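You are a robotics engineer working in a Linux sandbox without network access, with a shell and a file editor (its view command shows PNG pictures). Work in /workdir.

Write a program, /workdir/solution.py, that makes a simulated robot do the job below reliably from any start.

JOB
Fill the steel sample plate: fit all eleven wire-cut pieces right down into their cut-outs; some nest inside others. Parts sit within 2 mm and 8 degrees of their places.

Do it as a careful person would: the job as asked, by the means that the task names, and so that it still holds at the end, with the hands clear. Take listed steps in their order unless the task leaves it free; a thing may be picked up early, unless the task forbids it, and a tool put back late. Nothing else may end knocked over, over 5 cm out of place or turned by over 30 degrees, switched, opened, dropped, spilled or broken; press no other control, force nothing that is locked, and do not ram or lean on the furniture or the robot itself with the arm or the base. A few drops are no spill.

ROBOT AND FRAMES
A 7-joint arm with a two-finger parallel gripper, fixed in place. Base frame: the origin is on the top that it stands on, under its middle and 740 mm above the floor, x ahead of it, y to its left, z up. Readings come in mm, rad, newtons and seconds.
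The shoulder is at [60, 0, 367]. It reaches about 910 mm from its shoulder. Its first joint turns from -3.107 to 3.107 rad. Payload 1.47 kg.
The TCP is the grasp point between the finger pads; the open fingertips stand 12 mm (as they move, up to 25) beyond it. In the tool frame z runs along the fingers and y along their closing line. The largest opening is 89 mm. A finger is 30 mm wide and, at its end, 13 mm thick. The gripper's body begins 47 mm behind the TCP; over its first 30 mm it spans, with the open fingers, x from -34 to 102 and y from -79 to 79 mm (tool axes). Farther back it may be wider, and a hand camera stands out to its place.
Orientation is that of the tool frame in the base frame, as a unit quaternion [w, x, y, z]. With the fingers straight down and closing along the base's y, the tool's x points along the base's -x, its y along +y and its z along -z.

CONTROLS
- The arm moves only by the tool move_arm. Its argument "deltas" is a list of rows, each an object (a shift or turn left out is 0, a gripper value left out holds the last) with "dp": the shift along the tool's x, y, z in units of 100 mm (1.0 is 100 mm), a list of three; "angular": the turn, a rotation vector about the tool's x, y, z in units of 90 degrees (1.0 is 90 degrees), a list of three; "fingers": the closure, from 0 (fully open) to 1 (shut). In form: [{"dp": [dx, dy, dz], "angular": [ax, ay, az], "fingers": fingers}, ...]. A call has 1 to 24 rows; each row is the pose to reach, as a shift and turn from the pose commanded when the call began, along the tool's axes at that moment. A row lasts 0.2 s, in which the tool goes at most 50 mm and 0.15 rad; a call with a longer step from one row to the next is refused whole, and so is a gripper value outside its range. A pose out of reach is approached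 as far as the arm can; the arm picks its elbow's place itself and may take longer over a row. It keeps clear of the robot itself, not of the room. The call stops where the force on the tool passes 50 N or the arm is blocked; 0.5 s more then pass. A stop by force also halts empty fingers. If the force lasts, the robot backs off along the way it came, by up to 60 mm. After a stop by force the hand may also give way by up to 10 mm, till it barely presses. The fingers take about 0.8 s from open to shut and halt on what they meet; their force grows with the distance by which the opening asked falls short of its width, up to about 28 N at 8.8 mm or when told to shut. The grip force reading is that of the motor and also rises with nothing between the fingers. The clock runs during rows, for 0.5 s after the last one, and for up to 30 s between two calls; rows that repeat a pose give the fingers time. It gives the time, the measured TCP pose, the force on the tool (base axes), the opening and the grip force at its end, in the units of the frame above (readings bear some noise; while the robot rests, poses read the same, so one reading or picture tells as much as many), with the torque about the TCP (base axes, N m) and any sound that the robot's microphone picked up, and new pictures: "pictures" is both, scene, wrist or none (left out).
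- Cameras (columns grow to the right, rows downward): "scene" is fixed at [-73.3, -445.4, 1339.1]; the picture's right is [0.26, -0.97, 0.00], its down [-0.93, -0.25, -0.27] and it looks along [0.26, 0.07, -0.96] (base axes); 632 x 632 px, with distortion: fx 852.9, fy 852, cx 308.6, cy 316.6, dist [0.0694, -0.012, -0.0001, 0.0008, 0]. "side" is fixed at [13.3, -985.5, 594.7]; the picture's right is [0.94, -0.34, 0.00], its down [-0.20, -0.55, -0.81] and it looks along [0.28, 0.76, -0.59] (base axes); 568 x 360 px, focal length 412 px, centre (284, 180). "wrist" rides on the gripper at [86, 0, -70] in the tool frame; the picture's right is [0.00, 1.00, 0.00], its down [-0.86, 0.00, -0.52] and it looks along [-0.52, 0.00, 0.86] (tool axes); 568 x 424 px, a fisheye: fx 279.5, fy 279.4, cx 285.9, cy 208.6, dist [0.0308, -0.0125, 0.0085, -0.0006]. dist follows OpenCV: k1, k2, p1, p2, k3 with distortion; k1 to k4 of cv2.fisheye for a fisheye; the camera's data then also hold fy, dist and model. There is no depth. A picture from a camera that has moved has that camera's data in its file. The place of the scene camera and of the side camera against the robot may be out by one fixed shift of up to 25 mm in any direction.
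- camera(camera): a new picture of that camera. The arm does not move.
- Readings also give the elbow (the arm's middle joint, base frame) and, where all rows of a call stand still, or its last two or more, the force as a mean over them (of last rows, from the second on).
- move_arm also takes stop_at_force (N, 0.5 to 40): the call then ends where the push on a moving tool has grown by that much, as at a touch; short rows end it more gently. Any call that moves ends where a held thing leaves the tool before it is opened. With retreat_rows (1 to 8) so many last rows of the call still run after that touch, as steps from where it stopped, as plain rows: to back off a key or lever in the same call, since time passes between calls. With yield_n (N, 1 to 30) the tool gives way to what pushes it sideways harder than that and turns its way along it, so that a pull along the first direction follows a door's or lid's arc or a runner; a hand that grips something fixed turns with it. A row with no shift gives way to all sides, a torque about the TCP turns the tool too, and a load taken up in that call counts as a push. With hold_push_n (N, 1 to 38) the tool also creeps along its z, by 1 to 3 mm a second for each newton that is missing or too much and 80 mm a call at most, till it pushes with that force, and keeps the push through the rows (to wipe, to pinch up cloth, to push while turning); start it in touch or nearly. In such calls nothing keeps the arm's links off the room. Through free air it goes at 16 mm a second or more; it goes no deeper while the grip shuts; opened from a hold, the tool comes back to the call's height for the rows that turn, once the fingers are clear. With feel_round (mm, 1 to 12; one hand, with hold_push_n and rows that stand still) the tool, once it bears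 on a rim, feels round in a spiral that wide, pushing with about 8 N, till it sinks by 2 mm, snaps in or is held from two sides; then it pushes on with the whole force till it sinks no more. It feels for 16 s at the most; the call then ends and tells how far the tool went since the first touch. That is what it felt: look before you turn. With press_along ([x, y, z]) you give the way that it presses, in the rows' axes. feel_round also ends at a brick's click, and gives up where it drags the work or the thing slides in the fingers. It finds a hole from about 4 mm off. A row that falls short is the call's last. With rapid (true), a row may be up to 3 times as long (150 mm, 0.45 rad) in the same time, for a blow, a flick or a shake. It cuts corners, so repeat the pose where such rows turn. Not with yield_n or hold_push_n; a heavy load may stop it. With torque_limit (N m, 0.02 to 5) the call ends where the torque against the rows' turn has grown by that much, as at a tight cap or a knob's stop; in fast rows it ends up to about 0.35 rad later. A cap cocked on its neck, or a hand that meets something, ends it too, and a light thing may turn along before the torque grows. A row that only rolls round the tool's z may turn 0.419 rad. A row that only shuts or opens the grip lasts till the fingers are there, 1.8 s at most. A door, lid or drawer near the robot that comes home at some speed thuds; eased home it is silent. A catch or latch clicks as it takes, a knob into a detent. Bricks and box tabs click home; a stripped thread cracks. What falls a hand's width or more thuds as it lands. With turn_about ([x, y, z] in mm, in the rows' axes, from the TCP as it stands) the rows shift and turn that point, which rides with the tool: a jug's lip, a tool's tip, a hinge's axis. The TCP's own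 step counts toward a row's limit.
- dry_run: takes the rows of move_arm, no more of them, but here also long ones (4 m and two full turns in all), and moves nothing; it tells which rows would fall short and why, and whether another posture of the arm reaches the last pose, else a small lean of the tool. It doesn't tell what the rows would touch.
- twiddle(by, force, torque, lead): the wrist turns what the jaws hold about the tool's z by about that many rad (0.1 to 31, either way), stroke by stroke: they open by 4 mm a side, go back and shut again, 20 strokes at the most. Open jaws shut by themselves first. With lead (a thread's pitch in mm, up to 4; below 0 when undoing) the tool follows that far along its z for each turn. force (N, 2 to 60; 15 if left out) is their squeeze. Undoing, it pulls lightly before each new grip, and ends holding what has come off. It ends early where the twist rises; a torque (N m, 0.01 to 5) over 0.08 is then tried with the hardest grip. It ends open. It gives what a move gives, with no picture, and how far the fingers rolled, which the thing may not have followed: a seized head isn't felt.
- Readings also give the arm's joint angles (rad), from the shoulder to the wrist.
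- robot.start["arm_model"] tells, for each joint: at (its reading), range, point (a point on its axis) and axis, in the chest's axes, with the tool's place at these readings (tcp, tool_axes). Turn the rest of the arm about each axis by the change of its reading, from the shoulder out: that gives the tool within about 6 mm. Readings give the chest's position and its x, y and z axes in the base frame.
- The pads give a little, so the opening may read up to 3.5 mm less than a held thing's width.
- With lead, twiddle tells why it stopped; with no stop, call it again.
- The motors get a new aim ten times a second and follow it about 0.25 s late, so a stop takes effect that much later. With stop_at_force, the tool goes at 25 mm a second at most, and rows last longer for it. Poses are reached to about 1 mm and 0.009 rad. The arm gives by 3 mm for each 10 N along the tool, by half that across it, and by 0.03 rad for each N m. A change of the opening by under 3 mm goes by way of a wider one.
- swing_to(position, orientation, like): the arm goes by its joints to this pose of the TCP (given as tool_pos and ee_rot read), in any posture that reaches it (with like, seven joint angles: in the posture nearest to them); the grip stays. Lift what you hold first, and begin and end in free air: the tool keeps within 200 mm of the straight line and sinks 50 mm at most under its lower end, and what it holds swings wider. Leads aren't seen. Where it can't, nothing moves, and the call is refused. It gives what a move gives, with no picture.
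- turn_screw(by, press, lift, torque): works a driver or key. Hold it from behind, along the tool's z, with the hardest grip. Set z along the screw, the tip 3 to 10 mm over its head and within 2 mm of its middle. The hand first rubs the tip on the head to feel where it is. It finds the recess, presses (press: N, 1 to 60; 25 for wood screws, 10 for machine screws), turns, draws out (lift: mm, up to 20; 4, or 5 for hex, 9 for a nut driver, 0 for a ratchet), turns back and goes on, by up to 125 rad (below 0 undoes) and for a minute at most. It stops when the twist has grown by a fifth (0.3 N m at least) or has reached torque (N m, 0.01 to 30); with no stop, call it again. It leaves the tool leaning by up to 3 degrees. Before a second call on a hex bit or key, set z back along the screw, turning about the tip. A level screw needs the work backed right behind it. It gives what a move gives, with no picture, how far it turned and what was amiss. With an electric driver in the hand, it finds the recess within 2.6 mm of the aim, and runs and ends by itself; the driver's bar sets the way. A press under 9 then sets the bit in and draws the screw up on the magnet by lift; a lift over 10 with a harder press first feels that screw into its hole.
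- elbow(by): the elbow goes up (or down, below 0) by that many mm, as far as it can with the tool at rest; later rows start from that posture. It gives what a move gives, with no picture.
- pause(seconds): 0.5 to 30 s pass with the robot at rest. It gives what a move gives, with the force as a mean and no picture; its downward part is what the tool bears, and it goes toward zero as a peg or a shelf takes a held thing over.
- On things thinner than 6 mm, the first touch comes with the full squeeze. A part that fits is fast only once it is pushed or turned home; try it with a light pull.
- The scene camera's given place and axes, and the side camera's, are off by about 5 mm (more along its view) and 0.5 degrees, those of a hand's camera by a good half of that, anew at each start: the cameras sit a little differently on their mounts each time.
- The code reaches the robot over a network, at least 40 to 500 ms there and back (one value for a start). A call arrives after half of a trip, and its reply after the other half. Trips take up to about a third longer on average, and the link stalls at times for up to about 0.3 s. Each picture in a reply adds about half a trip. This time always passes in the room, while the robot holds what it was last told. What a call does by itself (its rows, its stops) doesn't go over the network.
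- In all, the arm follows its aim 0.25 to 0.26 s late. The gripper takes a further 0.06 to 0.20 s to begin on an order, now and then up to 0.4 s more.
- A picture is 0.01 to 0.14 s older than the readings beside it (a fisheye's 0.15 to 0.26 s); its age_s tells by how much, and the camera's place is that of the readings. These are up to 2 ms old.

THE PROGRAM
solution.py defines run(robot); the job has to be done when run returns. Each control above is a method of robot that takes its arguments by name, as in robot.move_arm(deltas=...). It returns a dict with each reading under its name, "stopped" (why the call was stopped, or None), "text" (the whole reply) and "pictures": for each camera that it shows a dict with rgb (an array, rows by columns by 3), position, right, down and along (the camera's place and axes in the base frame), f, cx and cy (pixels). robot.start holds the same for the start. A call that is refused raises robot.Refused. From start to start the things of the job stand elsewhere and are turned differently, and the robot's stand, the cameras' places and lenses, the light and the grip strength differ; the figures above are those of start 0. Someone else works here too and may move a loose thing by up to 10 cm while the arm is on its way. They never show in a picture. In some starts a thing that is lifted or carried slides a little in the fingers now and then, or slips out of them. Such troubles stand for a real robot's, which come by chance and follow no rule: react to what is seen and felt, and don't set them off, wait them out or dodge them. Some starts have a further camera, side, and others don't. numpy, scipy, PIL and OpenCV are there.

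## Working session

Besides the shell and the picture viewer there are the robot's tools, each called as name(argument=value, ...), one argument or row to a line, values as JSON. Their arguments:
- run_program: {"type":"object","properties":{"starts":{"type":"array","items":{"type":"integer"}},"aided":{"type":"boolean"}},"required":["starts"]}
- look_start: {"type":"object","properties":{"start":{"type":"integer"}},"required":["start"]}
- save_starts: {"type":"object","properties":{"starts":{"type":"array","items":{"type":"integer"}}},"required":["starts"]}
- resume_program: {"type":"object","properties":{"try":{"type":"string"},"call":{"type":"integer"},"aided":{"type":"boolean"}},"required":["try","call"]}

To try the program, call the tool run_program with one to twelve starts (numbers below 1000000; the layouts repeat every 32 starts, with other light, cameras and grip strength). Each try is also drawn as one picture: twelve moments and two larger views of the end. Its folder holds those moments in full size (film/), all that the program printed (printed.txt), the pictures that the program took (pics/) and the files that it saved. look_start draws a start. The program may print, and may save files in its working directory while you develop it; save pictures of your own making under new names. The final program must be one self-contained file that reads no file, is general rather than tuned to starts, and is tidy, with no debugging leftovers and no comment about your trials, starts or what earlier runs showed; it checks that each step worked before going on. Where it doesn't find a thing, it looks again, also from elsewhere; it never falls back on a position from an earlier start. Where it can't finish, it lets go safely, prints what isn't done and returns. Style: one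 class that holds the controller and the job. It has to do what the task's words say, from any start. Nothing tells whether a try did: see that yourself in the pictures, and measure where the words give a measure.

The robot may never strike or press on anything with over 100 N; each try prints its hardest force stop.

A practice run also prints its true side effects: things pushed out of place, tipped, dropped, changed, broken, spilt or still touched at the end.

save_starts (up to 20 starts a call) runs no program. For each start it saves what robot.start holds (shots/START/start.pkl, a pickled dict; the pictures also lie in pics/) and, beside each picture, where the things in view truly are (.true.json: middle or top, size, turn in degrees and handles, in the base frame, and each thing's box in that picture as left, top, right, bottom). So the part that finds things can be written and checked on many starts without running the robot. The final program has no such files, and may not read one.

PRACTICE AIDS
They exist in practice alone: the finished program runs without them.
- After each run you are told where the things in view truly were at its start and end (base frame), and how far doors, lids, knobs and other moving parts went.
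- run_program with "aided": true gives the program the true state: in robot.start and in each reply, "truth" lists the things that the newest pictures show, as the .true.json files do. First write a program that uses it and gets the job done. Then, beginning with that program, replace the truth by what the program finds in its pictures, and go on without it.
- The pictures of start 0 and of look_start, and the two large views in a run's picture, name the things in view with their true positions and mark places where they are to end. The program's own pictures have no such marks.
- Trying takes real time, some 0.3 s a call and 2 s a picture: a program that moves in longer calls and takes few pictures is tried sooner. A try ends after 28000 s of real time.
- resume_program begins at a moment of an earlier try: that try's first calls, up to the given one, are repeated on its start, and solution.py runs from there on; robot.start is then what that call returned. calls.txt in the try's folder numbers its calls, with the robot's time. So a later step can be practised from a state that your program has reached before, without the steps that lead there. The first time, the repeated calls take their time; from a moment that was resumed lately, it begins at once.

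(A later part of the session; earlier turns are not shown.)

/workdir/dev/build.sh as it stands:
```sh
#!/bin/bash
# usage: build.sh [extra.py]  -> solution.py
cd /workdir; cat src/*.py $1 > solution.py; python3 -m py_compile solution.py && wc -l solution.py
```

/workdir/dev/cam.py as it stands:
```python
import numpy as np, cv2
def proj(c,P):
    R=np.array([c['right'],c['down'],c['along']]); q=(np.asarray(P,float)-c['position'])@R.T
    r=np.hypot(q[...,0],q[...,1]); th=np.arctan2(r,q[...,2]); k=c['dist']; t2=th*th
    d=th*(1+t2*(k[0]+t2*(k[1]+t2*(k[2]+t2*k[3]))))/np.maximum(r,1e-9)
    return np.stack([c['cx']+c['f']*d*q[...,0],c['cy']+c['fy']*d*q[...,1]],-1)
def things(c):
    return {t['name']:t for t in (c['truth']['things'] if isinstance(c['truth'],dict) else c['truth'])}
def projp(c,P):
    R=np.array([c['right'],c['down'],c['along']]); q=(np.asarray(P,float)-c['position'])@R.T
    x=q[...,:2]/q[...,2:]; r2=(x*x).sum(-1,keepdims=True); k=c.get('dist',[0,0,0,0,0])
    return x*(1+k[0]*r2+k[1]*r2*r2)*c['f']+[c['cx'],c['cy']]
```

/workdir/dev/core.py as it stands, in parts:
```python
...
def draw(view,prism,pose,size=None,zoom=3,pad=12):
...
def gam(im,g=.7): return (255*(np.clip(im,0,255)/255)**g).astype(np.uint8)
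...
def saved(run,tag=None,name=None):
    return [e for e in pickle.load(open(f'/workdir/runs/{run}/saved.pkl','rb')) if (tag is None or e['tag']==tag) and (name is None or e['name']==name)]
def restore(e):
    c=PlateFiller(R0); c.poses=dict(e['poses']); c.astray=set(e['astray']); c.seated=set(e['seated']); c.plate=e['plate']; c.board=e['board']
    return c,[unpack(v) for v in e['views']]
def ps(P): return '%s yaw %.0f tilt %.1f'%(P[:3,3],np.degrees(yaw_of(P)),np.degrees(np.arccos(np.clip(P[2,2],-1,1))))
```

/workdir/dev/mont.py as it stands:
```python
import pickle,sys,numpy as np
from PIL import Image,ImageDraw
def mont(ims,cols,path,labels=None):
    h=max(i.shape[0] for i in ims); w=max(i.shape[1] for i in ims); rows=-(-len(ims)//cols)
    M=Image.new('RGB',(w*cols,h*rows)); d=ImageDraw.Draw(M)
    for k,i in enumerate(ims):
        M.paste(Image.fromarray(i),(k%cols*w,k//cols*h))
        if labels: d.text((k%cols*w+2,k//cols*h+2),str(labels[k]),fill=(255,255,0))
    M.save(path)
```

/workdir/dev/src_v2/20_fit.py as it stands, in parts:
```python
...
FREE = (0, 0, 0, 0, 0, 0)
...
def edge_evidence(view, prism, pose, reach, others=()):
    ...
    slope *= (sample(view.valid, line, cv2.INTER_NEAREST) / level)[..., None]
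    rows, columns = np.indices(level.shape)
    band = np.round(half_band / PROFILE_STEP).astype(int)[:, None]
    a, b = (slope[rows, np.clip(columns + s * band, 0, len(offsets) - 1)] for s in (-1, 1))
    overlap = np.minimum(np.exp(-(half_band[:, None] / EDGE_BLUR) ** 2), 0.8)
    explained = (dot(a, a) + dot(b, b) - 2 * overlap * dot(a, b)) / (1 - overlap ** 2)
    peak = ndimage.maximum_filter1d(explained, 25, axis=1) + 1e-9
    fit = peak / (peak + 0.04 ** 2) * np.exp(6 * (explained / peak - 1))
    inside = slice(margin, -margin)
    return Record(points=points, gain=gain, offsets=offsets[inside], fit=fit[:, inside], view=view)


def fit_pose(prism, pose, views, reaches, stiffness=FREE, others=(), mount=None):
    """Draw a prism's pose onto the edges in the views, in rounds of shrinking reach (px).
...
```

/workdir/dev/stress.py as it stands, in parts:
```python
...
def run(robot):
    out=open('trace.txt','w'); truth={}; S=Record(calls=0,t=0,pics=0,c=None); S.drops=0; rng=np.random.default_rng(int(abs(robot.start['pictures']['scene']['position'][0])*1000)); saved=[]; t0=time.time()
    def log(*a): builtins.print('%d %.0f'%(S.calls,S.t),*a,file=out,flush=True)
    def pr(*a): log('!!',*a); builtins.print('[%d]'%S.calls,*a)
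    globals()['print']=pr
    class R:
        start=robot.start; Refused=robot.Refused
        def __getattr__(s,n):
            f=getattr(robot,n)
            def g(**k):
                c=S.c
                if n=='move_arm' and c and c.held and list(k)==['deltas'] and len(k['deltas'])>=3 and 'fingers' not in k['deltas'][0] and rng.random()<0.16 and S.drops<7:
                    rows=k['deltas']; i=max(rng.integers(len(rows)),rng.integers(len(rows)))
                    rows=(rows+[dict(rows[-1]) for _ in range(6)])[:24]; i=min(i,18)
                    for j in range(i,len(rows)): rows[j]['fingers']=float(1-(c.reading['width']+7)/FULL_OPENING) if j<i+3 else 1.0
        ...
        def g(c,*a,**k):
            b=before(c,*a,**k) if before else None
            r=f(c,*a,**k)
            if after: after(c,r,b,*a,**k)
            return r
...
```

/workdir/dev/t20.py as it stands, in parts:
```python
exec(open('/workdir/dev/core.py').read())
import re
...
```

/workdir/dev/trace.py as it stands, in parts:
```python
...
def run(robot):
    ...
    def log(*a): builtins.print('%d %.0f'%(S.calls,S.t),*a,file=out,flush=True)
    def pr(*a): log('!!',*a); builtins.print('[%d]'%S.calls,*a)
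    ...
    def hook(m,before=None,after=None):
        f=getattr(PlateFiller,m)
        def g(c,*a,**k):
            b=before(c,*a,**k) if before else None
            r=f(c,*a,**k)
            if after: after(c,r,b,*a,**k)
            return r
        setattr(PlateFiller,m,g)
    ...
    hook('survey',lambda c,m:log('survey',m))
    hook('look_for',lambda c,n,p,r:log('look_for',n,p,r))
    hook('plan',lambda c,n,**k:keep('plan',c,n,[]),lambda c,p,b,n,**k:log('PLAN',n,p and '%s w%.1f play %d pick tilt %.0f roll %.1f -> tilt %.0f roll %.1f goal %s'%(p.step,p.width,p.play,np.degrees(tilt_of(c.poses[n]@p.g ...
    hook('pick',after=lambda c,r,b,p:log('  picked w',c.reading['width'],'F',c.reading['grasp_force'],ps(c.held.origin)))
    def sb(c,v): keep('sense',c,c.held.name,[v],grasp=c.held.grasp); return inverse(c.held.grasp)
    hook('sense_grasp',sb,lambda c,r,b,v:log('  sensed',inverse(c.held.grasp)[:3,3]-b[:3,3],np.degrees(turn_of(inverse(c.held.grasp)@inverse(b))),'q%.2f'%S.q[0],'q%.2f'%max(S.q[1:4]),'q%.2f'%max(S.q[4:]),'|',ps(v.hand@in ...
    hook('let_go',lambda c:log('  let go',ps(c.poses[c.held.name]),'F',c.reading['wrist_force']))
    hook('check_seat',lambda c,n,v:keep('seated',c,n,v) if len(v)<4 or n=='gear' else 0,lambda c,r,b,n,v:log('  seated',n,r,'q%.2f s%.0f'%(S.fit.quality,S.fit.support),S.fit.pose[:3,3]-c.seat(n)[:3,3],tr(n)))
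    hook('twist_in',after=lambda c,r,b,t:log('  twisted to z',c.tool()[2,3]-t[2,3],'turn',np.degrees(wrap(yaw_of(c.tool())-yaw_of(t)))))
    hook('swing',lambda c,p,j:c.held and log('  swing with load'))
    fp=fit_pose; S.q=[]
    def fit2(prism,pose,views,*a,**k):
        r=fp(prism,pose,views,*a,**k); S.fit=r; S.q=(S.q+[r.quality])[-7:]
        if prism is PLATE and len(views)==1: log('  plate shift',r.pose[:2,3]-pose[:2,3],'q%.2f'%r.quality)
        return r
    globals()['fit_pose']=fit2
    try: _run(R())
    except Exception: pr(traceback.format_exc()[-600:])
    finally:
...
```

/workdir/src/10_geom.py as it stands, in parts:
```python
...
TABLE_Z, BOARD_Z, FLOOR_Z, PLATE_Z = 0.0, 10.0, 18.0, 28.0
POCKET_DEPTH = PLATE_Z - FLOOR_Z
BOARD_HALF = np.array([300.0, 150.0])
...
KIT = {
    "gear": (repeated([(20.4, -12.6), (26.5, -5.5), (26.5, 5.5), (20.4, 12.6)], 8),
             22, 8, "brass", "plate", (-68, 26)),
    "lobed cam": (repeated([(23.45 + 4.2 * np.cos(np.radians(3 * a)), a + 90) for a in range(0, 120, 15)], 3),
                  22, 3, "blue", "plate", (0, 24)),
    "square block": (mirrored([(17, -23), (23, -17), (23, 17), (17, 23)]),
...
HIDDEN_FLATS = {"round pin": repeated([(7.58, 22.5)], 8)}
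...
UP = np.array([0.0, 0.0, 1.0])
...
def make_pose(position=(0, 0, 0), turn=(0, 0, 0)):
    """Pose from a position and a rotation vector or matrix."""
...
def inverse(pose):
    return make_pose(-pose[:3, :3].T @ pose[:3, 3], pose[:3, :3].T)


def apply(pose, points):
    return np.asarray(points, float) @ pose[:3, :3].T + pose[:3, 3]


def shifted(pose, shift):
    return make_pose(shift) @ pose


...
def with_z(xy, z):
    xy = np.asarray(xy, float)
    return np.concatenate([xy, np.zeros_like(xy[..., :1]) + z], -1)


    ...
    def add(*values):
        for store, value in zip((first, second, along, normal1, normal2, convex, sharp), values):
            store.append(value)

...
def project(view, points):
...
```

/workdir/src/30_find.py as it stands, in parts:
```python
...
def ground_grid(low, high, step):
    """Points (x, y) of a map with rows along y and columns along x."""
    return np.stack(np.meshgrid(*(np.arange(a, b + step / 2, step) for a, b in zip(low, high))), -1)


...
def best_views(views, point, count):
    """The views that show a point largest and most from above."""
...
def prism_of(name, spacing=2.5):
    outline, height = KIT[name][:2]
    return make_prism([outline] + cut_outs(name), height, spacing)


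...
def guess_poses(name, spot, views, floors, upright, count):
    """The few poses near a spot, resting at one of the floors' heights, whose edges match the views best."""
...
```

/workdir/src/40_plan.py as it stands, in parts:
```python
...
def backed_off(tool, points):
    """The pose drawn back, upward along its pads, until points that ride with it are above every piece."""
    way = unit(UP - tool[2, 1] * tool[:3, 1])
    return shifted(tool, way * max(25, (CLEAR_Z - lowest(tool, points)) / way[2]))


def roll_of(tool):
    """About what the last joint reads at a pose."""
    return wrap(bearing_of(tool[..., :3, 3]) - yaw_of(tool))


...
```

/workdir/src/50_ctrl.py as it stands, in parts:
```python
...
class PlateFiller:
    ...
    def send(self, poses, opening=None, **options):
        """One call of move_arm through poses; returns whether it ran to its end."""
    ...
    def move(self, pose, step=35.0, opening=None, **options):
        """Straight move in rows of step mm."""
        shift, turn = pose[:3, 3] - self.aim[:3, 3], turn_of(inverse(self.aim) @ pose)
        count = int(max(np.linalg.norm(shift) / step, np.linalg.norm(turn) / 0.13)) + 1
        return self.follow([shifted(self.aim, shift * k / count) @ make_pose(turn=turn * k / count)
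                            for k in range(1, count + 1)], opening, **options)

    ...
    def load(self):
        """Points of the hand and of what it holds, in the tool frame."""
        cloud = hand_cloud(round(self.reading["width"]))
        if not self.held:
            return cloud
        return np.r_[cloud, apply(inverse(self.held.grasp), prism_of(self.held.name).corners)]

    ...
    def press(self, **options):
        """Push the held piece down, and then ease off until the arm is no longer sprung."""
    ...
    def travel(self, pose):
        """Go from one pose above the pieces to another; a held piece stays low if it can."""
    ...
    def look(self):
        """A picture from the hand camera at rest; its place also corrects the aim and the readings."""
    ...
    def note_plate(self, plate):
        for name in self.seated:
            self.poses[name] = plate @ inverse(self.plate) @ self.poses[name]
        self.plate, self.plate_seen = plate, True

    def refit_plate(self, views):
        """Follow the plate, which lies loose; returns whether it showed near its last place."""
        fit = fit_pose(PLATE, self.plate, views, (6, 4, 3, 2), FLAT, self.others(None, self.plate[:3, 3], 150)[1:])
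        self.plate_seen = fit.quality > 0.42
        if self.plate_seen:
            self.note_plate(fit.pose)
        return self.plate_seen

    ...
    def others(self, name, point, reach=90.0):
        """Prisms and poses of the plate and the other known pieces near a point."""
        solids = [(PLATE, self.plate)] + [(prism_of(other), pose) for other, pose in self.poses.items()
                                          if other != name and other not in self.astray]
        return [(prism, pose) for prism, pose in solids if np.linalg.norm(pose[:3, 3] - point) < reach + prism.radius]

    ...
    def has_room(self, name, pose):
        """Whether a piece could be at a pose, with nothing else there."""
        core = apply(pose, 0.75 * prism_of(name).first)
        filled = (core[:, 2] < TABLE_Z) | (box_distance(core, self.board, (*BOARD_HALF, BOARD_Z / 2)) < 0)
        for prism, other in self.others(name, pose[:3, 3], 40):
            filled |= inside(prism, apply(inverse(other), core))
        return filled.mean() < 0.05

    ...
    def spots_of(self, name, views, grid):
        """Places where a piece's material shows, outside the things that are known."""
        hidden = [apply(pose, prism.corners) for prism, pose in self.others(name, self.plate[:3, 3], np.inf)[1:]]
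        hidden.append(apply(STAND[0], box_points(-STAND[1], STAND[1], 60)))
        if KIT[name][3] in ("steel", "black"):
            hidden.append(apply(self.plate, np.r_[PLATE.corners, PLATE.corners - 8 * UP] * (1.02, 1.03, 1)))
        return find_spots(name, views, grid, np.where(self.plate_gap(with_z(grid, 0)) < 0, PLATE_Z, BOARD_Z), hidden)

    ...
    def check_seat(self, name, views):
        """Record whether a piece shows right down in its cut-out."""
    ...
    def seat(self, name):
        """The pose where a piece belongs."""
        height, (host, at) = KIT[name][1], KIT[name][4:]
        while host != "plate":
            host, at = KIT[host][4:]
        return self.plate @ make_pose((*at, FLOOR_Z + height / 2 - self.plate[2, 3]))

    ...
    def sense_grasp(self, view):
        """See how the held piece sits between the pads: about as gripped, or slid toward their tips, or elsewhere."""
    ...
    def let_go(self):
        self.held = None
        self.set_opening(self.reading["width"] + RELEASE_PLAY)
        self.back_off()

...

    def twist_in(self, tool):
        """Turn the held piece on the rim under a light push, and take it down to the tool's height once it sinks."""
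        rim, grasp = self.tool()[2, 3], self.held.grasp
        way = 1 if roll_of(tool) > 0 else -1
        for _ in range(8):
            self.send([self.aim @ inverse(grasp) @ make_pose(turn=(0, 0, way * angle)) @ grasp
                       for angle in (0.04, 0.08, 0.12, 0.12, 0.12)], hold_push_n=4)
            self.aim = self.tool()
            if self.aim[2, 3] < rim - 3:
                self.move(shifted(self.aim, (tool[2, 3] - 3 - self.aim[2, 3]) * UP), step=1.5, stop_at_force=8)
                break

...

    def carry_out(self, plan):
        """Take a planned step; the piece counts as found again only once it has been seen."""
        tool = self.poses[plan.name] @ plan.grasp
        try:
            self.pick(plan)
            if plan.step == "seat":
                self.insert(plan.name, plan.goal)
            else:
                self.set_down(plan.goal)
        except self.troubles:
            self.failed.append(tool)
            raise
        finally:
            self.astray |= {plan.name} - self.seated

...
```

```bash
cd /workdir && awk '$1>=780 && $1<=1020' runs/013_start108/trace.txt | grep -v "hold_push_n': 4" | sed -e 's/stopped in row/row/' -e 's/: the force.*//' -e 's/ j \[.*//' | cut -c1-190; for f in runs/01[23]_*/trace.txt; do awk -v f=$f '/PLAN/{d=0;p=$0;o=""} /picked/{o=$0} /DROP/{d=1} /slipped/{s=!d} /look_for/{if(s){sub(/.*F [0-9.]+/,"",o); sub(/.*look_for/,""); print f,$0," from",o; s=0}}' $f; done | cut -c6-160; grep "tilt 180" runs/013_*/trace.txt | awk '{print $1,$3,$4,$5}' | sed 's/:[0-9]*//' | sort | uniq -c
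```

```text
780 1360   plate shift [-0.04  0.44] q0.72
780 1360   seated cross True q0.77 s25 [-0.06  0.08 -0.13] truth [309.0, 139.0, 34.0] yaw -180.0 tilt 0
780 1360 PLAN round pin seat w14.0 play 8 pick tilt 0 roll 0.0 -> tilt 0 roll 0.0 goal [308.11   3.13  39.  ] yaw -0 tilt 0.0
786 1370     move_arm {'stop_at_force': 6} 7 z 67.5 F [-0.1, 0.2, 0.4] w 21.4 None
789 1375 !! round pin: it slipped out of the fingers
790 1377 seek round pin
790 1377 look_for round pin [277.24 233.23  83.6 ] 140
801 1390   note round pin [275.15 235.02  31.  ] yaw -1 tilt 0.0 truth [275.0, 234.0, 31.0] yaw 68.0 tilt 0
801 1390 recognise ['round pin'] astray set()
801 1390 PLAN round pin seat w14.0 play 8 pick tilt 0 roll -0.7 -> tilt 0 roll -0.8 goal [308.11   3.13  39.  ] yaw -45 tilt 0.0
807 1400     move_arm {'stop_at_force': 6} 7 z 69.1 F [0.2, -1.1, -0.5] w 21.9 None
809 1402   picked w 13.7 F 26.9 [275.18 234.29  31.  ] yaw -21 tilt 0.0
811 1406     move_arm {'stop_at_force': 6} 2 z 116.2 F [-0.2, -0.1, -0.7] w 13.7 None
813 1408   sensed [ 3.13 -1.4  -1.97] [ 0.    5.27 -0.  ] q0.60 q0.70 q0.79 | [311.83   6.23  80.42] yaw -45 tilt 5.5 truth [311.0, 3.0, 79.0] yaw 44.0 tilt 2
813 1408   plate shift [0.73 0.42] q0.72
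815 1412     move_arm {'stop_at_force': 8} 24 z 108.9 F [0.2, 0.6, 0.7] w 13.7 row 4
823 1426   twisted to z 33.69789271886674 turn -54.797115277330875
824 1428     move_arm {'hold_push_n': 10} 8 z 108.1 F [0.1, 1.7, 8.3] w 13.7 None
827 1447     move_arm {'hold_push_n': 10, 'feel_round': 2} 8 z 105.9 F [3.2, 2.0, 6.1] w 13.7 None
829 1451     move_arm {'stop_at_force': 6} 8 z 114.1 F [-1.1, -0.2, -0.5] w 13.7 None
831 1452   sensed [ 0.    0.36 -2.28] [ 0.    1.93 -0.  ] q0.44 q0.50 q0.53 | [307.44   4.13  80.14] yaw -46 tilt 1.6 truth [306.0, 0.0, 79.0] yaw 45.0 tilt 6
831 1452   plate shift [-0.09  0.02] q0.93
833 1456     move_arm {'stop_at_force': 8} 24 z 105.9 F [-0.8, 0.2, 0.2] w 13.7 row 3
841 1470   twisted to z 32.76587973103506 turn -54.95478396252676
842 1472     move_arm {'hold_push_n': 10} 8 z 105.3 F [0.5, 2.4, 8.2] w 13.7 None
845 1491     move_arm {'hold_push_n': 10, 'feel_round': 3} 8 z 100.4 F [5.6, -3.1, 8.1] w 13.7 None
849 1497     move_arm {'stop_at_force': 6} 8 z 111.9 F [0.1, 0.3, -0.4] w 13.7 None
851 1498   sensed [ 0.    0.33 -1.57] [ 0.    2.56 -0.  ] q0.53 q0.60 q0.64 | [307.13   3.5   79.31] yaw -45 tilt 2.4 truth [306.0, 0.0, 79.0] yaw 45.0 tilt 7
851 1498   plate shift [-0.36 -0.18] q0.93
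853 1502     move_arm {'stop_at_force': 8} 24 z 103.3 F [1.2, 0.9, 0.1] w 13.7 row 4
861 1516   twisted to z 32.1798186029158 turn -55.19189764792336
862 1518     move_arm {'hold_push_n': 10} 8 z 103.2 F [0.3, 0.0, 11.6] w 13.7 None
864 1536     move_arm {'hold_push_n': 10, 'feel_round': 3} 8 z 103.2 F [1.5, -0.7, 7.0] w 13.7 None
868 1542     move_arm {'stop_at_force': 6} 8 z 112.3 F [-0.4, -0.3, -0.6] w 13.7 None
870 1543   sensed [-0.    0.19  7.87] [-0.   12.17  0.  ] q0.27 q0.65 q0.60 | [307.24   2.37  72.14] yaw -45 tilt 12.2 truth [306.0, 0.0, 80.0] yaw 45.0 tilt 14
870 1543   plate shift [ 0.1  -0.23] q0.95
872 1548     move_arm {'stop_at_force': 8} 24 z 100.6 F [1.1, -0.2, 0.6] w 13.7 row 11
873 1550     move_arm {'hold_push_n': 10} 8 z 100.1 F [0.5, 2.5, 10.4] w 13.7 None
876 1568     move_arm {'hold_push_n': 10, 'feel_round': 3} 8 z 86.6 F [0.3, -0.5, 0.2] w 13.7 row 8: it sank and bears again, or is held from two sides; the commanded pose is now the measure
876 1568 !! round pin: it didn't go into its cut-out
879 1576     move_arm {'stop_at_force': 5} 13 z 74.5 F [-1.7, 0.5, 0.1] w 13.7 None
880 1578     move_arm {'stop_at_force': 4} 7 z 66.2 F [-0.6, -0.2, -0.6] w 13.7 None
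880 1578   let go [276.23 233.06  27.69] yaw -21 tilt 0.5 F [-0.6, -0.2, -0.6]
883 1582 seek round pin
883 1582 look_for round pin [276.23 233.06  27.69] 140
892 1593 recognise ['round pin'] astray {'round pin'}
892 1593   note round pin [304.89 178.45  43.4 ] yaw 1 tilt 89.0 truth [281.0, 244.0, 17.0] yaw -125.0 tilt 90
903 1618 !! round pin: it doesn't show where it was
904 1621 survey 80
907 1625   plate shift [-0.41  0.51] q0.87
943 1671 recognise ['round pin'] astray {'round pin'}
943 1671 seek round pin
943 1671 look_for round pin [304.89 178.45  43.4 ] 140
954 1687   seated round pin False q0.38 s-1 [-0.01 -0.   -3.95] truth [281.0, 244.0, 17.0] yaw -125.0 tilt 90
954 1687   note round pin [281.75 245.73  17.62] yaw 69 tilt 90.0 truth [281.0, 244.0, 17.0] yaw -125.0 tilt 90
954 1687 recognise ['round pin'] astray set()
965 1703   note round pin [281.39 245.69  17.76] yaw -111 tilt 89.5 truth [281.0, 244.0, 17.0] yaw -125.0 tilt 90
965 1703 PLAN round pin stand w15.1 play 8 pick tilt 25 roll -0.3 -> tilt 55 roll 0.0 goal [391.01 330.47  31.89] yaw -155 tilt 10.0
971 1714     move_arm {'stop_at_force': 6} 14 z 40.3 F [0.5, -0.4, 0.2] w 22.9 None
973 1717   picked w 14.1 F 27.2 [281.38 246.03  17.76] yaw -111 tilt 89.5
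975 1724     move_arm {'stop_at_force': 5} 13 z 55.5 F [-0.4, 0.0, -1.3] w 14.1 None
976 1726     move_arm {'stop_at_force': 4} 7 z 52.4 F [0.9, -0.4, -0.5] w 14.1 row 6
976 1726   let go [392.39 331.23  32.89] yaw -155 tilt 9.9 F [0.9, -0.4, -0.5]
978 1729 seek round pin
978 1729 look_for round pin [392.39 331.23  32.89] 140
993 1748   note round pin [390.09 328.62  31.  ] yaw 18 tilt 0.0 truth [390.0, 327.0, 31.0] yaw 43.0 tilt 0
993 1748 recognise ['round pin'] astray set()
993 1748 PLAN round pin seat w14.0 play 8 pick tilt 0 roll -0.3 -> tilt 0 roll 0.0 goal [307.44   2.7   39.  ] yaw -45 tilt 0.0
999 1758     move_arm {'stop_at_force': 6} 7 z 68.3 F [0.2, 0.6, 0.9] w 22.1 None
1001 1760   picked w 15.0 F 27.1 [389.68 328.49  31.  ] yaw 27 tilt 0.0
1003 1766     move_arm {'stop_at_force': 6} 2 z 116.0 F [-1.1, 0.9, -0.1] w 15.0 None
1005 1767   sensed [ 0.   -0.74 -0.1 ] [ 0.    1.36 -0.  ] q0.71 q0.88 q0.88 | [306.06   1.85  79.29] yaw -46 tilt 1.3 truth [307.0, 0.0, 80.0] yaw -29.0 tilt 0
1005 1767   plate shift [0.76 0.87] q0.73
1007 1771     move_arm {'stop_at_force': 8} 24 z 105.7 F [0.3, 0.1, 0.7] w 15.0 row 6
1012 1782     move_arm {'stop_at_force': 8} 19 z 75.6 F [-1.7, -5.3, 4.0] w 14.8 row 19
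1012 1782   twisted to z -0.13456848196889837 turn 27.365756312437732
1012 1782   let go [308.04   4.45  38.87] yaw -18 tilt 0.2 F [-1.7, -5.3, 4.0]
1016 1787   plate shift [0.15 0.25] q0.87
1016 1787   seated round pin True q0.75 s11 [-0.    0.01  0.51] truth [309.0, 2.0, 39.0] yaw -1.0 tilt 0
012_start0/trace.txt  fir tree root [ 250.36 -498.89   82.24] 140  from  [ 252.82 -658.93   10.87] yaw -80 tilt 89.9
012_start0/trace.txt  flatted disc [ 317.85 -516.47   74.  ] 140  from 
012_start11/trace.txt  gear [ 43.26 402.6   75.1 ] 140  from 
012_start71/trace.txt  hexagon [315.16 461.8   78.8 ] 140  from 
012_start74/trace.txt  octagon sleeve [ 239.34 -267.99   79.9 ] 140  from 
012_start79/trace.txt  gear [279.23 413.5   74.1 ] 140  from  [258.48 541.34  21.  ] yaw 41 tilt 0.0
012_start79/trace.txt  cross [172.13 366.07  80.25] 140  from 
012_start80/trace.txt  square block [261.35 307.43  47.2 ] 140  from  [516.2  132.84  21.  ] yaw 10 tilt 0.0
012_start84/trace.txt  tee piece [353.03 369.84  75.1 ] 140  from  [280.6 192.2  21. ] yaw 130 tilt 0.0
013_start104/trace.txt  lobed cam [310.19 168.85  74.71] 140  from  [311.58 156.09  39.  ] yaw 86 tilt 0.0
013_start105/trace.txt  square block [ 387.9  -122.18   75.8 ] 140  from  [ 388.67 -123.13   21.  ] yaw 15 tilt 0.0
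013_start108/trace.txt  tee piece [214.95 270.15  74.5 ] 140  from  [210.79 273.84  21.  ] yaw -29 tilt 0.0
013_start108/trace.txt  round pin [277.24 233.23  83.6 ] 140  from 
013_start113/trace.txt  fir tree root [ 243.93 -249.47   75.2 ] 140  from  [ 152.21 -356.69   21.  ] yaw -94 tilt 0.0
013_start98/trace.txt  fir tree root [386.73 331.08  74.5 ] 140  from 
013_start98/trace.txt  fir tree root [382.7  338.52  73.76] 140  from 
013_start98/trace.txt  cross [312.14 260.08  77.5 ] 140  from  [312.5  282.62  26.  ] yaw 80 tilt 0.0
      1 runs/013_start108/trace.txt note hexagon [391.23
      2 runs/013_start108/trace.txt seated hexagon True
      1 runs/013_start108/trace.txt sensed [ 0.11
      1 runs/013_start97/trace.txt note hexagon [308.
      1 runs/013_start97/trace.txt note hexagon [309.98
      1 runs/013_start97/trace.txt note round pin
      2 runs/013_start97/trace.txt seated hexagon True
      2 runs/013_start97/trace.txt seated round pin
      1 runs/013_start97/trace.txt sensed [ 0.02
      1 runs/013_start97/trace.txt sensed [ 0.12
      1 runs/013_start99/trace.txt note octagon sleeve
      3 runs/013_start99/trace.txt seated octagon sleeve
      1 runs/013_start99/trace.txt sensed [ 1.37
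```

```bash
cd /workdir && export OMP_NUM_THREADS=1 OPENBLAS_NUM_THREADS=1 && cat > dev/t21.py <<'E'
exec(open('/workdir/dev/core.py').read())
rows=[]
for run,name in (('013_start97','hexagon'),('013_start108','hexagon'),('013_start99','hexagon'),('013_start98','hexagon')):
    e=[e for e in saved(run,'seated','gear') if len(e['views'])==4][-1]; c,V=restore(e); ims=[]
    for nm,vs in (('hexagon',V[:2]),('octagon sleeve',V[1:3])):
      for v in vs:
        P=c.seat(nm); ctr=project(v,P[:3,3]+10*UP); z=4; s=90
        M=np.array([[z,0,-z*(ctr[0]-s/2)],[0,z,-z*(ctr[1]-s/2)]]); im=gam(cv2.warpAffine(v.rgb,M,(360,360),flags=cv2.INTER_CUBIC))
        cv2.putText(im,'%s %s %d/%d'%(run[9:],nm[:3],e['truth'][nm]['tilt'],e['truth']['round pin']['tilt']),(5,20),0,.7,(255,255,0),2); ims.append(im)
    rows.append(np.hstack(ims))
from PIL import Image
Image.fromarray(np.vstack(rows)).save('/tmp/flip.png')
E
python3 dev/t21.py
```

```text
(no output)
```

View /tmp/flip.png

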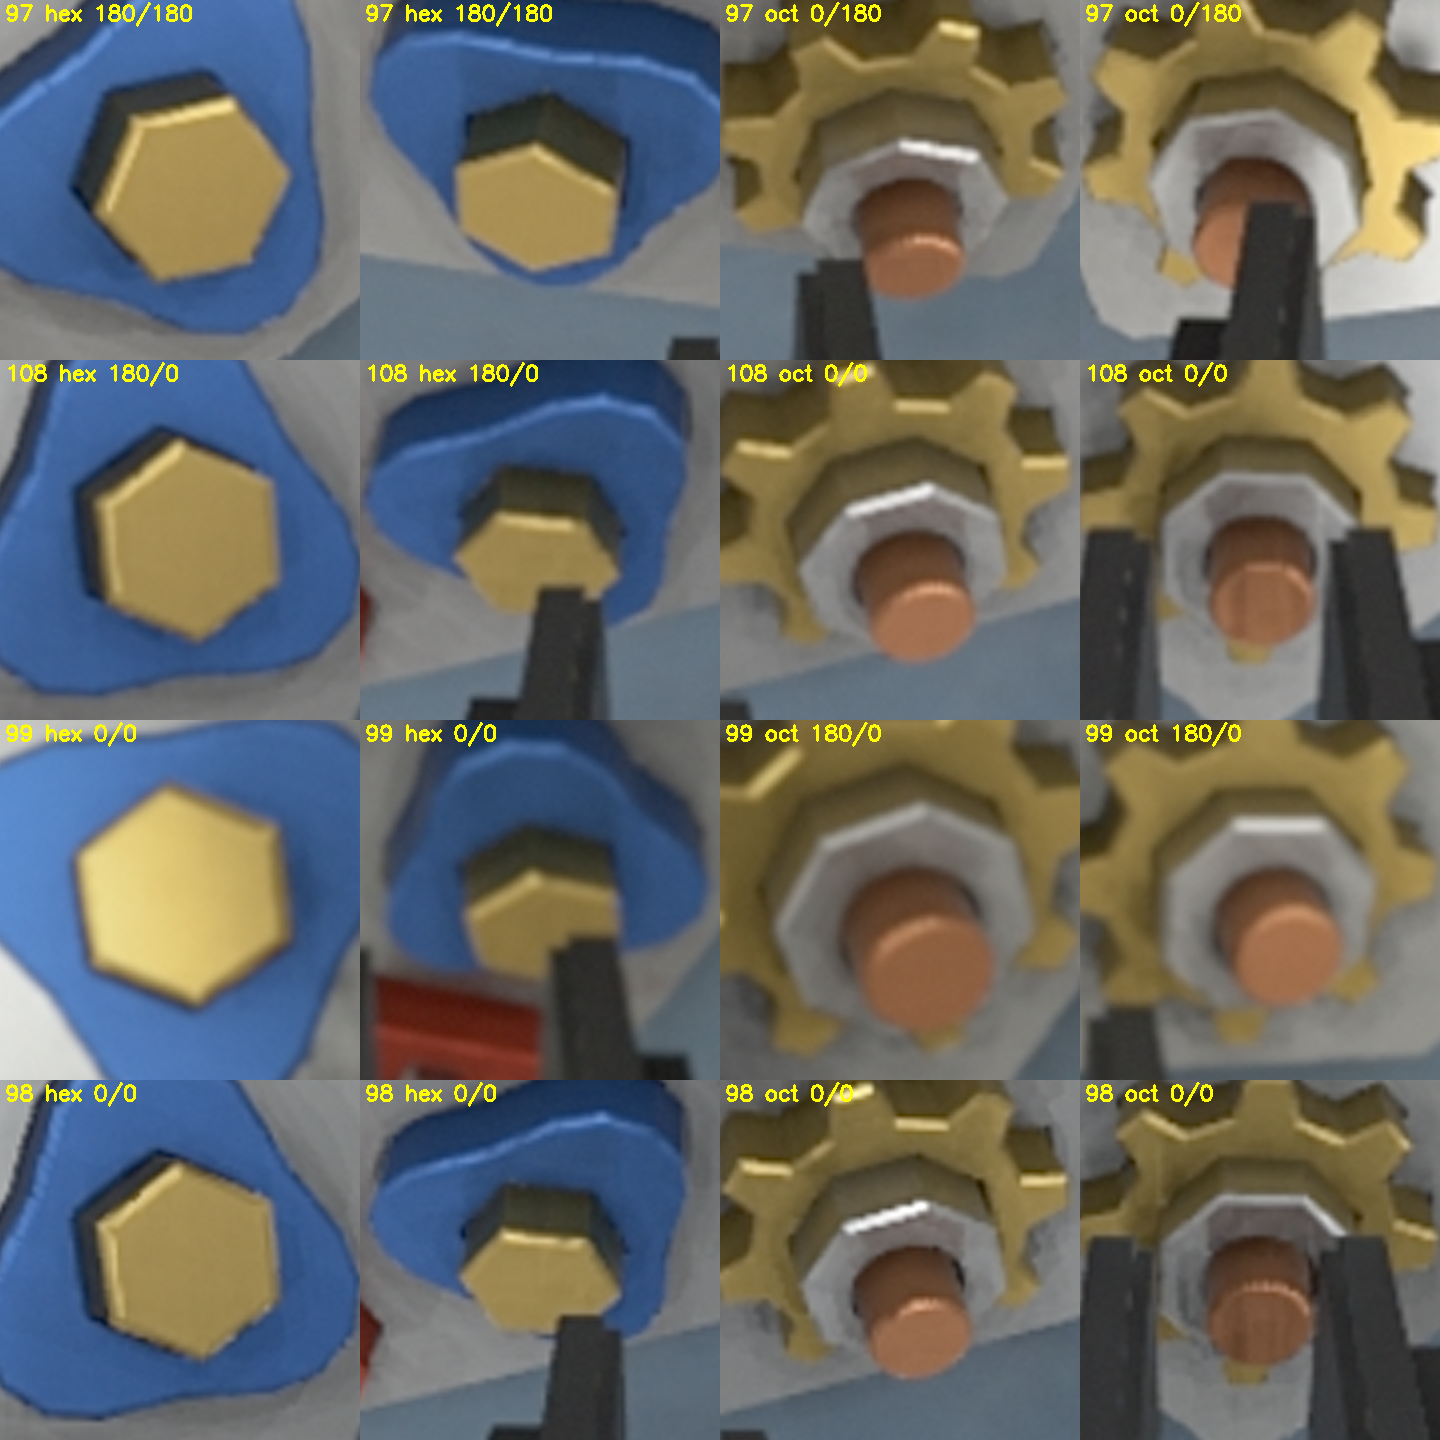

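```bash
cd /workdir && export OMP_NUM_THREADS=1 OPENBLAS_NUM_THREADS=1 && cat > dev/t22.py <<'E'
exec(open('/workdir/dev/core.py').read())
n='round pin'; ims=[]
for e in saved('013_start108','recognise'):
    if n in e['name'] and e['call']>880 and e['call']<960:
        c,V=restore(e); c.astray.add(n); g=e['grid']
        grid=ground_grid(g[0,0],g[1,1],3) if len(V)<5 else apply(c.board, with_z(ground_grid(-BOARD_HALF - 80, BOARD_HALF + 80, 3), 0))[..., :2]
        sp=c.spots_of(n,V,grid); print(e['call'],len(V),np.round(sp[:4]))
        spot=sp[0]; near=best_views(V,spot,4); others=c.others(n,spot)
        for guess in guess_poses(n,spot,near[:3],(TABLE_Z,BOARD_Z),False,6):
            f=fit_pose(prism_of(n),guess,near,(5,3,2),FREE,others); print('  ',ps(guess),'->',ps(f.pose),'q%.2f s%.0f'%(f.quality,f.support),c.has_room(n,f.pose))
        P=make_pose((281.4,245.7,17.5),(0,0,np.radians(69)))@make_pose(turn=(0,np.pi/2,0))
        f=fit_pose(prism_of(n),P,near,(5,3,2),FREE,others); print('  true',ps(f.pose),'q%.2f s%.0f'%(f.quality,f.support),c.has_room(n,f.pose))
        ims+=[draw(v,prism_of(n),f.pose) for v in (near+near)[:3]]
from PIL import Image
Image.fromarray(np.vstack([np.hstack(ims[k:k+3]) for k in range(0,len(ims),3)])).save('/tmp/p.png')
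E
python3 dev/t22.py
```

```text
892 3 [[283. 252.  20.]]
   [280.98 247.56  20.54] yaw -109 tilt 80.0 -> [279.98 245.6   15.35] yaw -106 tilt 86.3 q0.59 s26 False
   [278.73 245.31  10.53] yaw -115 tilt 80.0 -> [279.27 244.77  11.55] yaw -121 tilt 72.9 q0.51 s14 False
   [278.73 247.56  10.53] yaw 69 tilt 80.0 -> [279.29 246.12  15.07] yaw -112 tilt 90.1 q0.64 s33 False
   [280.98 245.31  20.53] yaw 81 tilt 80.0 -> [278.62 245.64  18.83] yaw 54 tilt 71.8 q0.42 s4 True
   [280.98 245.31  16.53] yaw -95 tilt 60.0 -> [279.22 245.13  13.78] yaw -98 tilt 76.1 q0.59 s25 False
   [278.73 247.56  18.86] yaw -125 tilt 50.0 -> [279.1  246.66  15.88] yaw -134 tilt 55.3 q0.39 s-1 False
  true [279.73 245.75  14.59] yaw -110 tilt 91.0 q0.58 s26 False
943 11 [[280. 243.  20.]]
   [281.91 247.41  17.  ] yaw 64 tilt 90.0 -> [279.13 246.49  18.86] yaw 66 tilt 93.1 q0.47 s13 True
   [281.91 249.66  13.72] yaw 59 tilt 70.0 -> [281.9  247.77  11.5 ] yaw 71 tilt 77.7 q0.45 s7 False
   [284.16 245.16  13.75] yaw -103 tilt 70.0 -> [282.43 244.86  14.12] yaw -114 tilt 86.8 q0.47 s12 False
   [284.16 245.16  20.53] yaw -95 tilt 80.0 -> [286.45 244.66  18.48] yaw -105 tilt 81.1 q0.36 s-9 True
   [288.66 240.66  26.56] yaw 50 tilt 60.0 -> [288.85 241.23  21.69] yaw 38 tilt 60.9 q0.25 s-31 True
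   [284.16 242.91  10.5 ] yaw -129 tilt 80.0 -> [282.93 243.78  11.45] yaw -105 tilt 79.3 q0.49 s17 False
  true [281.77 245.72  16.95] yaw -113 tilt 87.9 q0.53 s24 True
954 3 [[282. 248.  20.]]
   [281.89 246.2   20.5 ] yaw -102 tilt 80.0 -> [281.75 245.73  17.62] yaw -111 tilt 90.0 q0.81 s55 True
   [279.64 246.2   10.5 ] yaw 73 tilt 80.0 -> [281.77 245.73  17.58] yaw -111 tilt 90.0 q0.81 s55 True
   [281.89 246.2   23.72] yaw 81 tilt 70.0 -> [281.6  245.67  22.63] yaw -172 tilt 70.0 q0.41 s1 True
   [281.89 246.2   16.53] yaw 67 tilt 60.0 -> [280.89 246.04  14.43] yaw 68 tilt 58.7 q0.47 s12 False
   [279.64 243.95  10.54] yaw -120 tilt 80.0 -> [281.52 245.57  17.09] yaw -68 tilt 87.2 q0.82 s53 True
   [281.89 243.95  16.53] yaw -79 tilt 60.0 -> [282.72 246.03  19.72] yaw -100 tilt 66.2 q0.46 s9 True
  true [281.75 245.72  17.62] yaw -111 tilt 90.0 q0.81 s56 True
```

View /tmp/p.png

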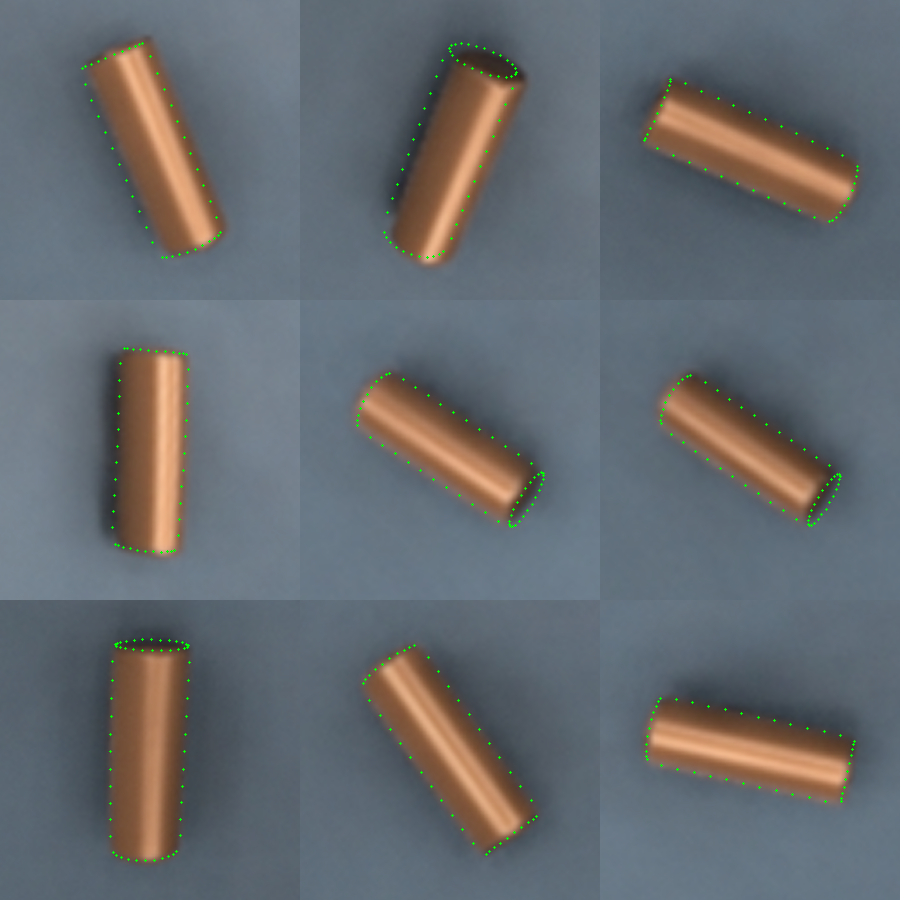

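```bash
cd /workdir && python3 - <<'E'
C='src/50_ctrl.py'
s=open(C).read()
a=s.index('    def twist_in'); b=s.index('    def carry_out')
s=s[:a]+'''    def lower(self, tool):
        """Go straight down until the load bears, or a little past a tool pose; returns the height left to that."""
        self.move(shifted(self.aim, (tool[2, 3] - 3 - self.aim[2, 3]) * UP), step=1.5, stop_at_force=8)
        return self.tool()[2, 3] - tool[2, 3]

    def press_in(self, tool, depth, radius):
        """Take the held piece down to a tool pose, and feel round for the opening where it stops on the rim."""
        self.move(shifted(tool, (depth + 3) * UP), step=3)
        if self.lower(tool) > 1:
            self.press()
        if self.tool()[2, 3] > tool[2, 3] + 3:
            self.press(feel_round=radius)

    def twist_in(self, tool, depth):
        """Like press_in for the pin, which would swing between the pads if it were dragged over the rim.

        It is set down at a few places along the pads, and turned there under a light push until it sinks.
        """
        bore, way = tool @ inverse(self.held.grasp), 1 if roll_of(tool) > 0 else -1
        turns = [bore @ make_pose(turn=(0, 0, way * angle)) @ inverse(bore) for angle in (0.04, 0.08, 0.12, 0.12, 0.12)]
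        for offset in (0, -2, 2):
            self.move(shifted(tool @ make_pose((offset, 0, 0)), (depth + 4) * UP), step=3)
            if self.lower(tool) < depth / 2:
                return
            rim = self.tool()[2, 3]
            for _ in range(8):
                self.send([turn @ self.aim for turn in turns], hold_push_n=4)
                self.aim = self.tool()
                if self.aim[2, 3] < rim - 3:
                    self.lower(tool)
                    return
            self.move(shifted(self.aim, 5 * UP), step=3)

    def insert(self, name, seat):
        """Bring the held piece over its cut-out, line it up by sight, and feel it down to the floor."""
        host, on_plate = KIT[name][4], inverse(self.plate) @ seat
        depth = POCKET_DEPTH if host == "plate" else KIT[host][1]
        self.travel(backed_off(seat @ self.held.grasp, self.load()))
        for twist, radius in ((0, 2), (0, 3), (0.035, 3), (-0.035, 3)):
            self.move(shifted(self.plate @ on_plate @ self.held.grasp, (depth + 8) * UP), step=4, stop_at_force=6)
            view = self.look()
            self.sense_grasp(view)
            if not self.refit_plate([view]):
                raise RuntimeError("the plate doesn't show where it was")
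            tool = self.plate @ on_plate @ make_pose(turn=(0, 0, twist)) @ self.held.grasp
            if name in HIDDEN_FLATS:
                self.twist_in(tool, depth)
            else:
                self.press_in(tool, depth, radius)
            if self.tool()[2, 3] < tool[2, 3] + (depth / 2 if name in HIDDEN_FLATS else 3):
                self.let_go()
                views = [self.look()]
                self.refit_plate(views)
                self.check_seat(name, views)
                return
        raise RuntimeError("it didn't go into its cut-out")

'''+s[b:]
open(C,'w').write(s)
E
grep -h -A1 "'stop_at_force': 8" runs/01[23]_*/trace.txt | grep -B1 "let go" | grep -E "w 1[345]\." | cut -c1-100
```

```text
431 616     move_arm {'stop_at_force': 8} 2 z 77.0 F [-0.5, -1.3, 4.3] w 14.6 None
402 616     move_arm {'stop_at_force': 8} 2 z 77.2 F [-1.0, 3.2, 3.4] w 14.8 None
478 738     move_arm {'stop_at_force': 8} 2 z 76.6 F [-1.4, -0.2, 0.4] w 13.9 stopped in row 2: the 
411 664     move_arm {'stop_at_force': 8} 2 z 77.1 F [-1.4, -2.0, 4.4] w 14.0 None
524 871     move_arm {'stop_at_force': 8} 2 z 76.1 F [-1.2, 0.4, 0.6] w 14.0 stopped in row 2: the f
540 1005     move_arm {'stop_at_force': 8} 2 z 75.2 F [0.4, -0.5, 0.4] w 14.3 stopped in row 2: the 
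791 1456     move_arm {'stop_at_force': 8} 2 z 76.2 F [-1.1, -0.4, 7.2] w 14.0 None
321 534     move_arm {'stop_at_force': 8} 2 z 76.7 F [-1.4, -0.7, 6.6] w 14.0 None
473 704     move_arm {'stop_at_force': 8} 2 z 77.5 F [-1.0, -1.6, 4.6] w 14.1 None
```

```bash
cd /workdir && python3 - <<'E'
def sub(path,a,b):
    s=open(path).read(); assert s.count(a)==1,(path,a,s.count(a)); open(path,'w').write(s.replace(a,b))
C='src/50_ctrl.py'
sub(C,'''"""Take the held piece down to a tool pose, and feel round for the opening where it stops on the rim."""''',
'''"""Take the held piece down to a tool pose, feeling round where it stops on the rim; returns whether it's in."""''')
sub(C,'''            self.press(feel_round=radius)
''','''            self.press(feel_round=radius)
        return self.tool()[2, 3] < tool[2, 3] + 3
''')
sub(C,'''depth / 2:
                return
''','''depth / 2:
                return True
''')
sub(C,'''                    self.lower(tool)
                    return
            self.move(shifted(self.aim, 5 * UP), step=3)
''','''                    return self.lower(tool) < depth / 2
            self.move(shifted(self.aim, 5 * UP), step=3)
        return False
''')
sub(C,'''            if name in HIDDEN_FLATS:
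                self.twist_in(tool, depth)
            else:
                self.press_in(tool, depth, radius)
            if self.tool()[2, 3] < tool[2, 3] + (depth / 2 if name in HIDDEN_FLATS else 3):
''','''            went_in = self.twist_in(tool, depth) if name in HIDDEN_FLATS else self.press_in(tool, depth, radius)
            if went_in:
''')
sub(C,"Take the held piece down to a tool pose, feeling round where it stops on the rim; returns whether it's in.","Take the held piece down to a tool pose, feeling round if it stops on the rim; returns whether it's in.")
sub('src/20_fit.py','''    inside = slice(margin, -margin)
    return Record(points=points, gain=gain, offsets=offsets[inside], fit=fit[:, inside], view=view)''','''    return Record(points=points, gain=gain, offsets=offsets[margin:-margin], fit=fit[:, margin:-margin], view=view)''')
for f in ('dev/trace.py','dev/stress.py'):
    sub(f,"after=lambda c,r,b,t:log('  twisted","after=lambda c,r,b,t,d:log('  twisted")
E
dev/build.sh; awk 'length>120{print FILENAME": "FNR}' solution.py; python3 -m pyflakes solution.py 2>&1 | head; python3 - <<'E'
import re,ast
s=open('/workdir/solution.py').read(); t=ast.parse(s)
names=[n.name for n in ast.walk(t) if isinstance(n,ast.FunctionDef)]+[x.id for n in t.body if isinstance(n,ast.Assign) for tg in n.targets for x in ast.walk(tg) if isinstance(x,ast.Name)]+['lru_cache','islice','product','sparse','ndimage']
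print([n for n in names if len(re.findall(r'\b%s\b'%n,s))<2])
print(re.findall(r'\n\n\n\n+',s).__len__())
E
grep -n -B3 "^# ------" solution.py | grep -vE "^[0-9]+-$|^--" | cut -c1-110
```

```text
1470 solution.py
python3.13: No module named pyflakes
['run', '__init__']
0
14-from scipy import ndimage, sparse
15-from scipy.spatial.transform import Rotation
17:# ---------------------------------------------------------------- the kit
62-# The pin looks round but bears on eight flats, in the pads and in its bore; which way they face can only b
63-HIDDEN_FLATS = {"round pin": repeated([(7.58, 22.5)], 8)}
65:# ---------------------------------------------------------------- the robot
72-FINGER_REACH = ((0, 13, 26, 44, 62, 75, 89), (24.6, 25.2, 24.9, 23.3, 19.9, 16.6, 12.3))
73-UP = np.array([0.0, 0.0, 1.0])
75:# ---------------------------------------------------------------- poses
132-    return make_pose(position, (0, 0, yaw)) @ make_pose(turn=(np.pi, 0, 0)) @ make_pose(turn=(0, pitch, 0)
135:# ---------------------------------------------------------------- prisms
221-    return seen
224:# ---------------------------------------------------------------- cameras
292-    return view
295:# ---------------------------------------------------------------- edge fitting
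395-    return result
398:# ---------------------------------------------------------------- searching
573-    return np.linalg.norm(apply(first, corners)[:, None] - apply(second, corners), axis=2).min(1).mean()
576:# ---------------------------------------------------------------- room for the hand
752-    return make_pose(spot - UP * lowest(lie, prism_of(name).corners), (0, 0, bearing_of(spot) + heading)) 
755:# ---------------------------------------------------------------- the job
```

```bash
cd /workdir && python3 - <<'E'
s=open('dev/trace.py').read()
s=s.replace("    fp=fit_pose;","""    rng=np.random.default_rng(int(abs(robot.start['pictures']['scene']['position'][0])*1000))
    S.fake=rng.choice(['tee piece','hexagon','lobed cam']) if rng.random()<0.3 else None
    def fake(c,n):
        if n==S.fake: S.fake=None; a=rng.uniform(0,6.28); c.note_plate(shifted(c.plate,(40*np.cos(a),40*np.sin(a),0))@make_pose(turn=(0,0,0.2))); pr('FAKE plate move')
    hook('advance',fake)
    fp=fit_pose;""")
open('dev/fake.py','w').write(s)
E
dev/build.sh dev/fake.py
```

```text
1534 solution.py
```

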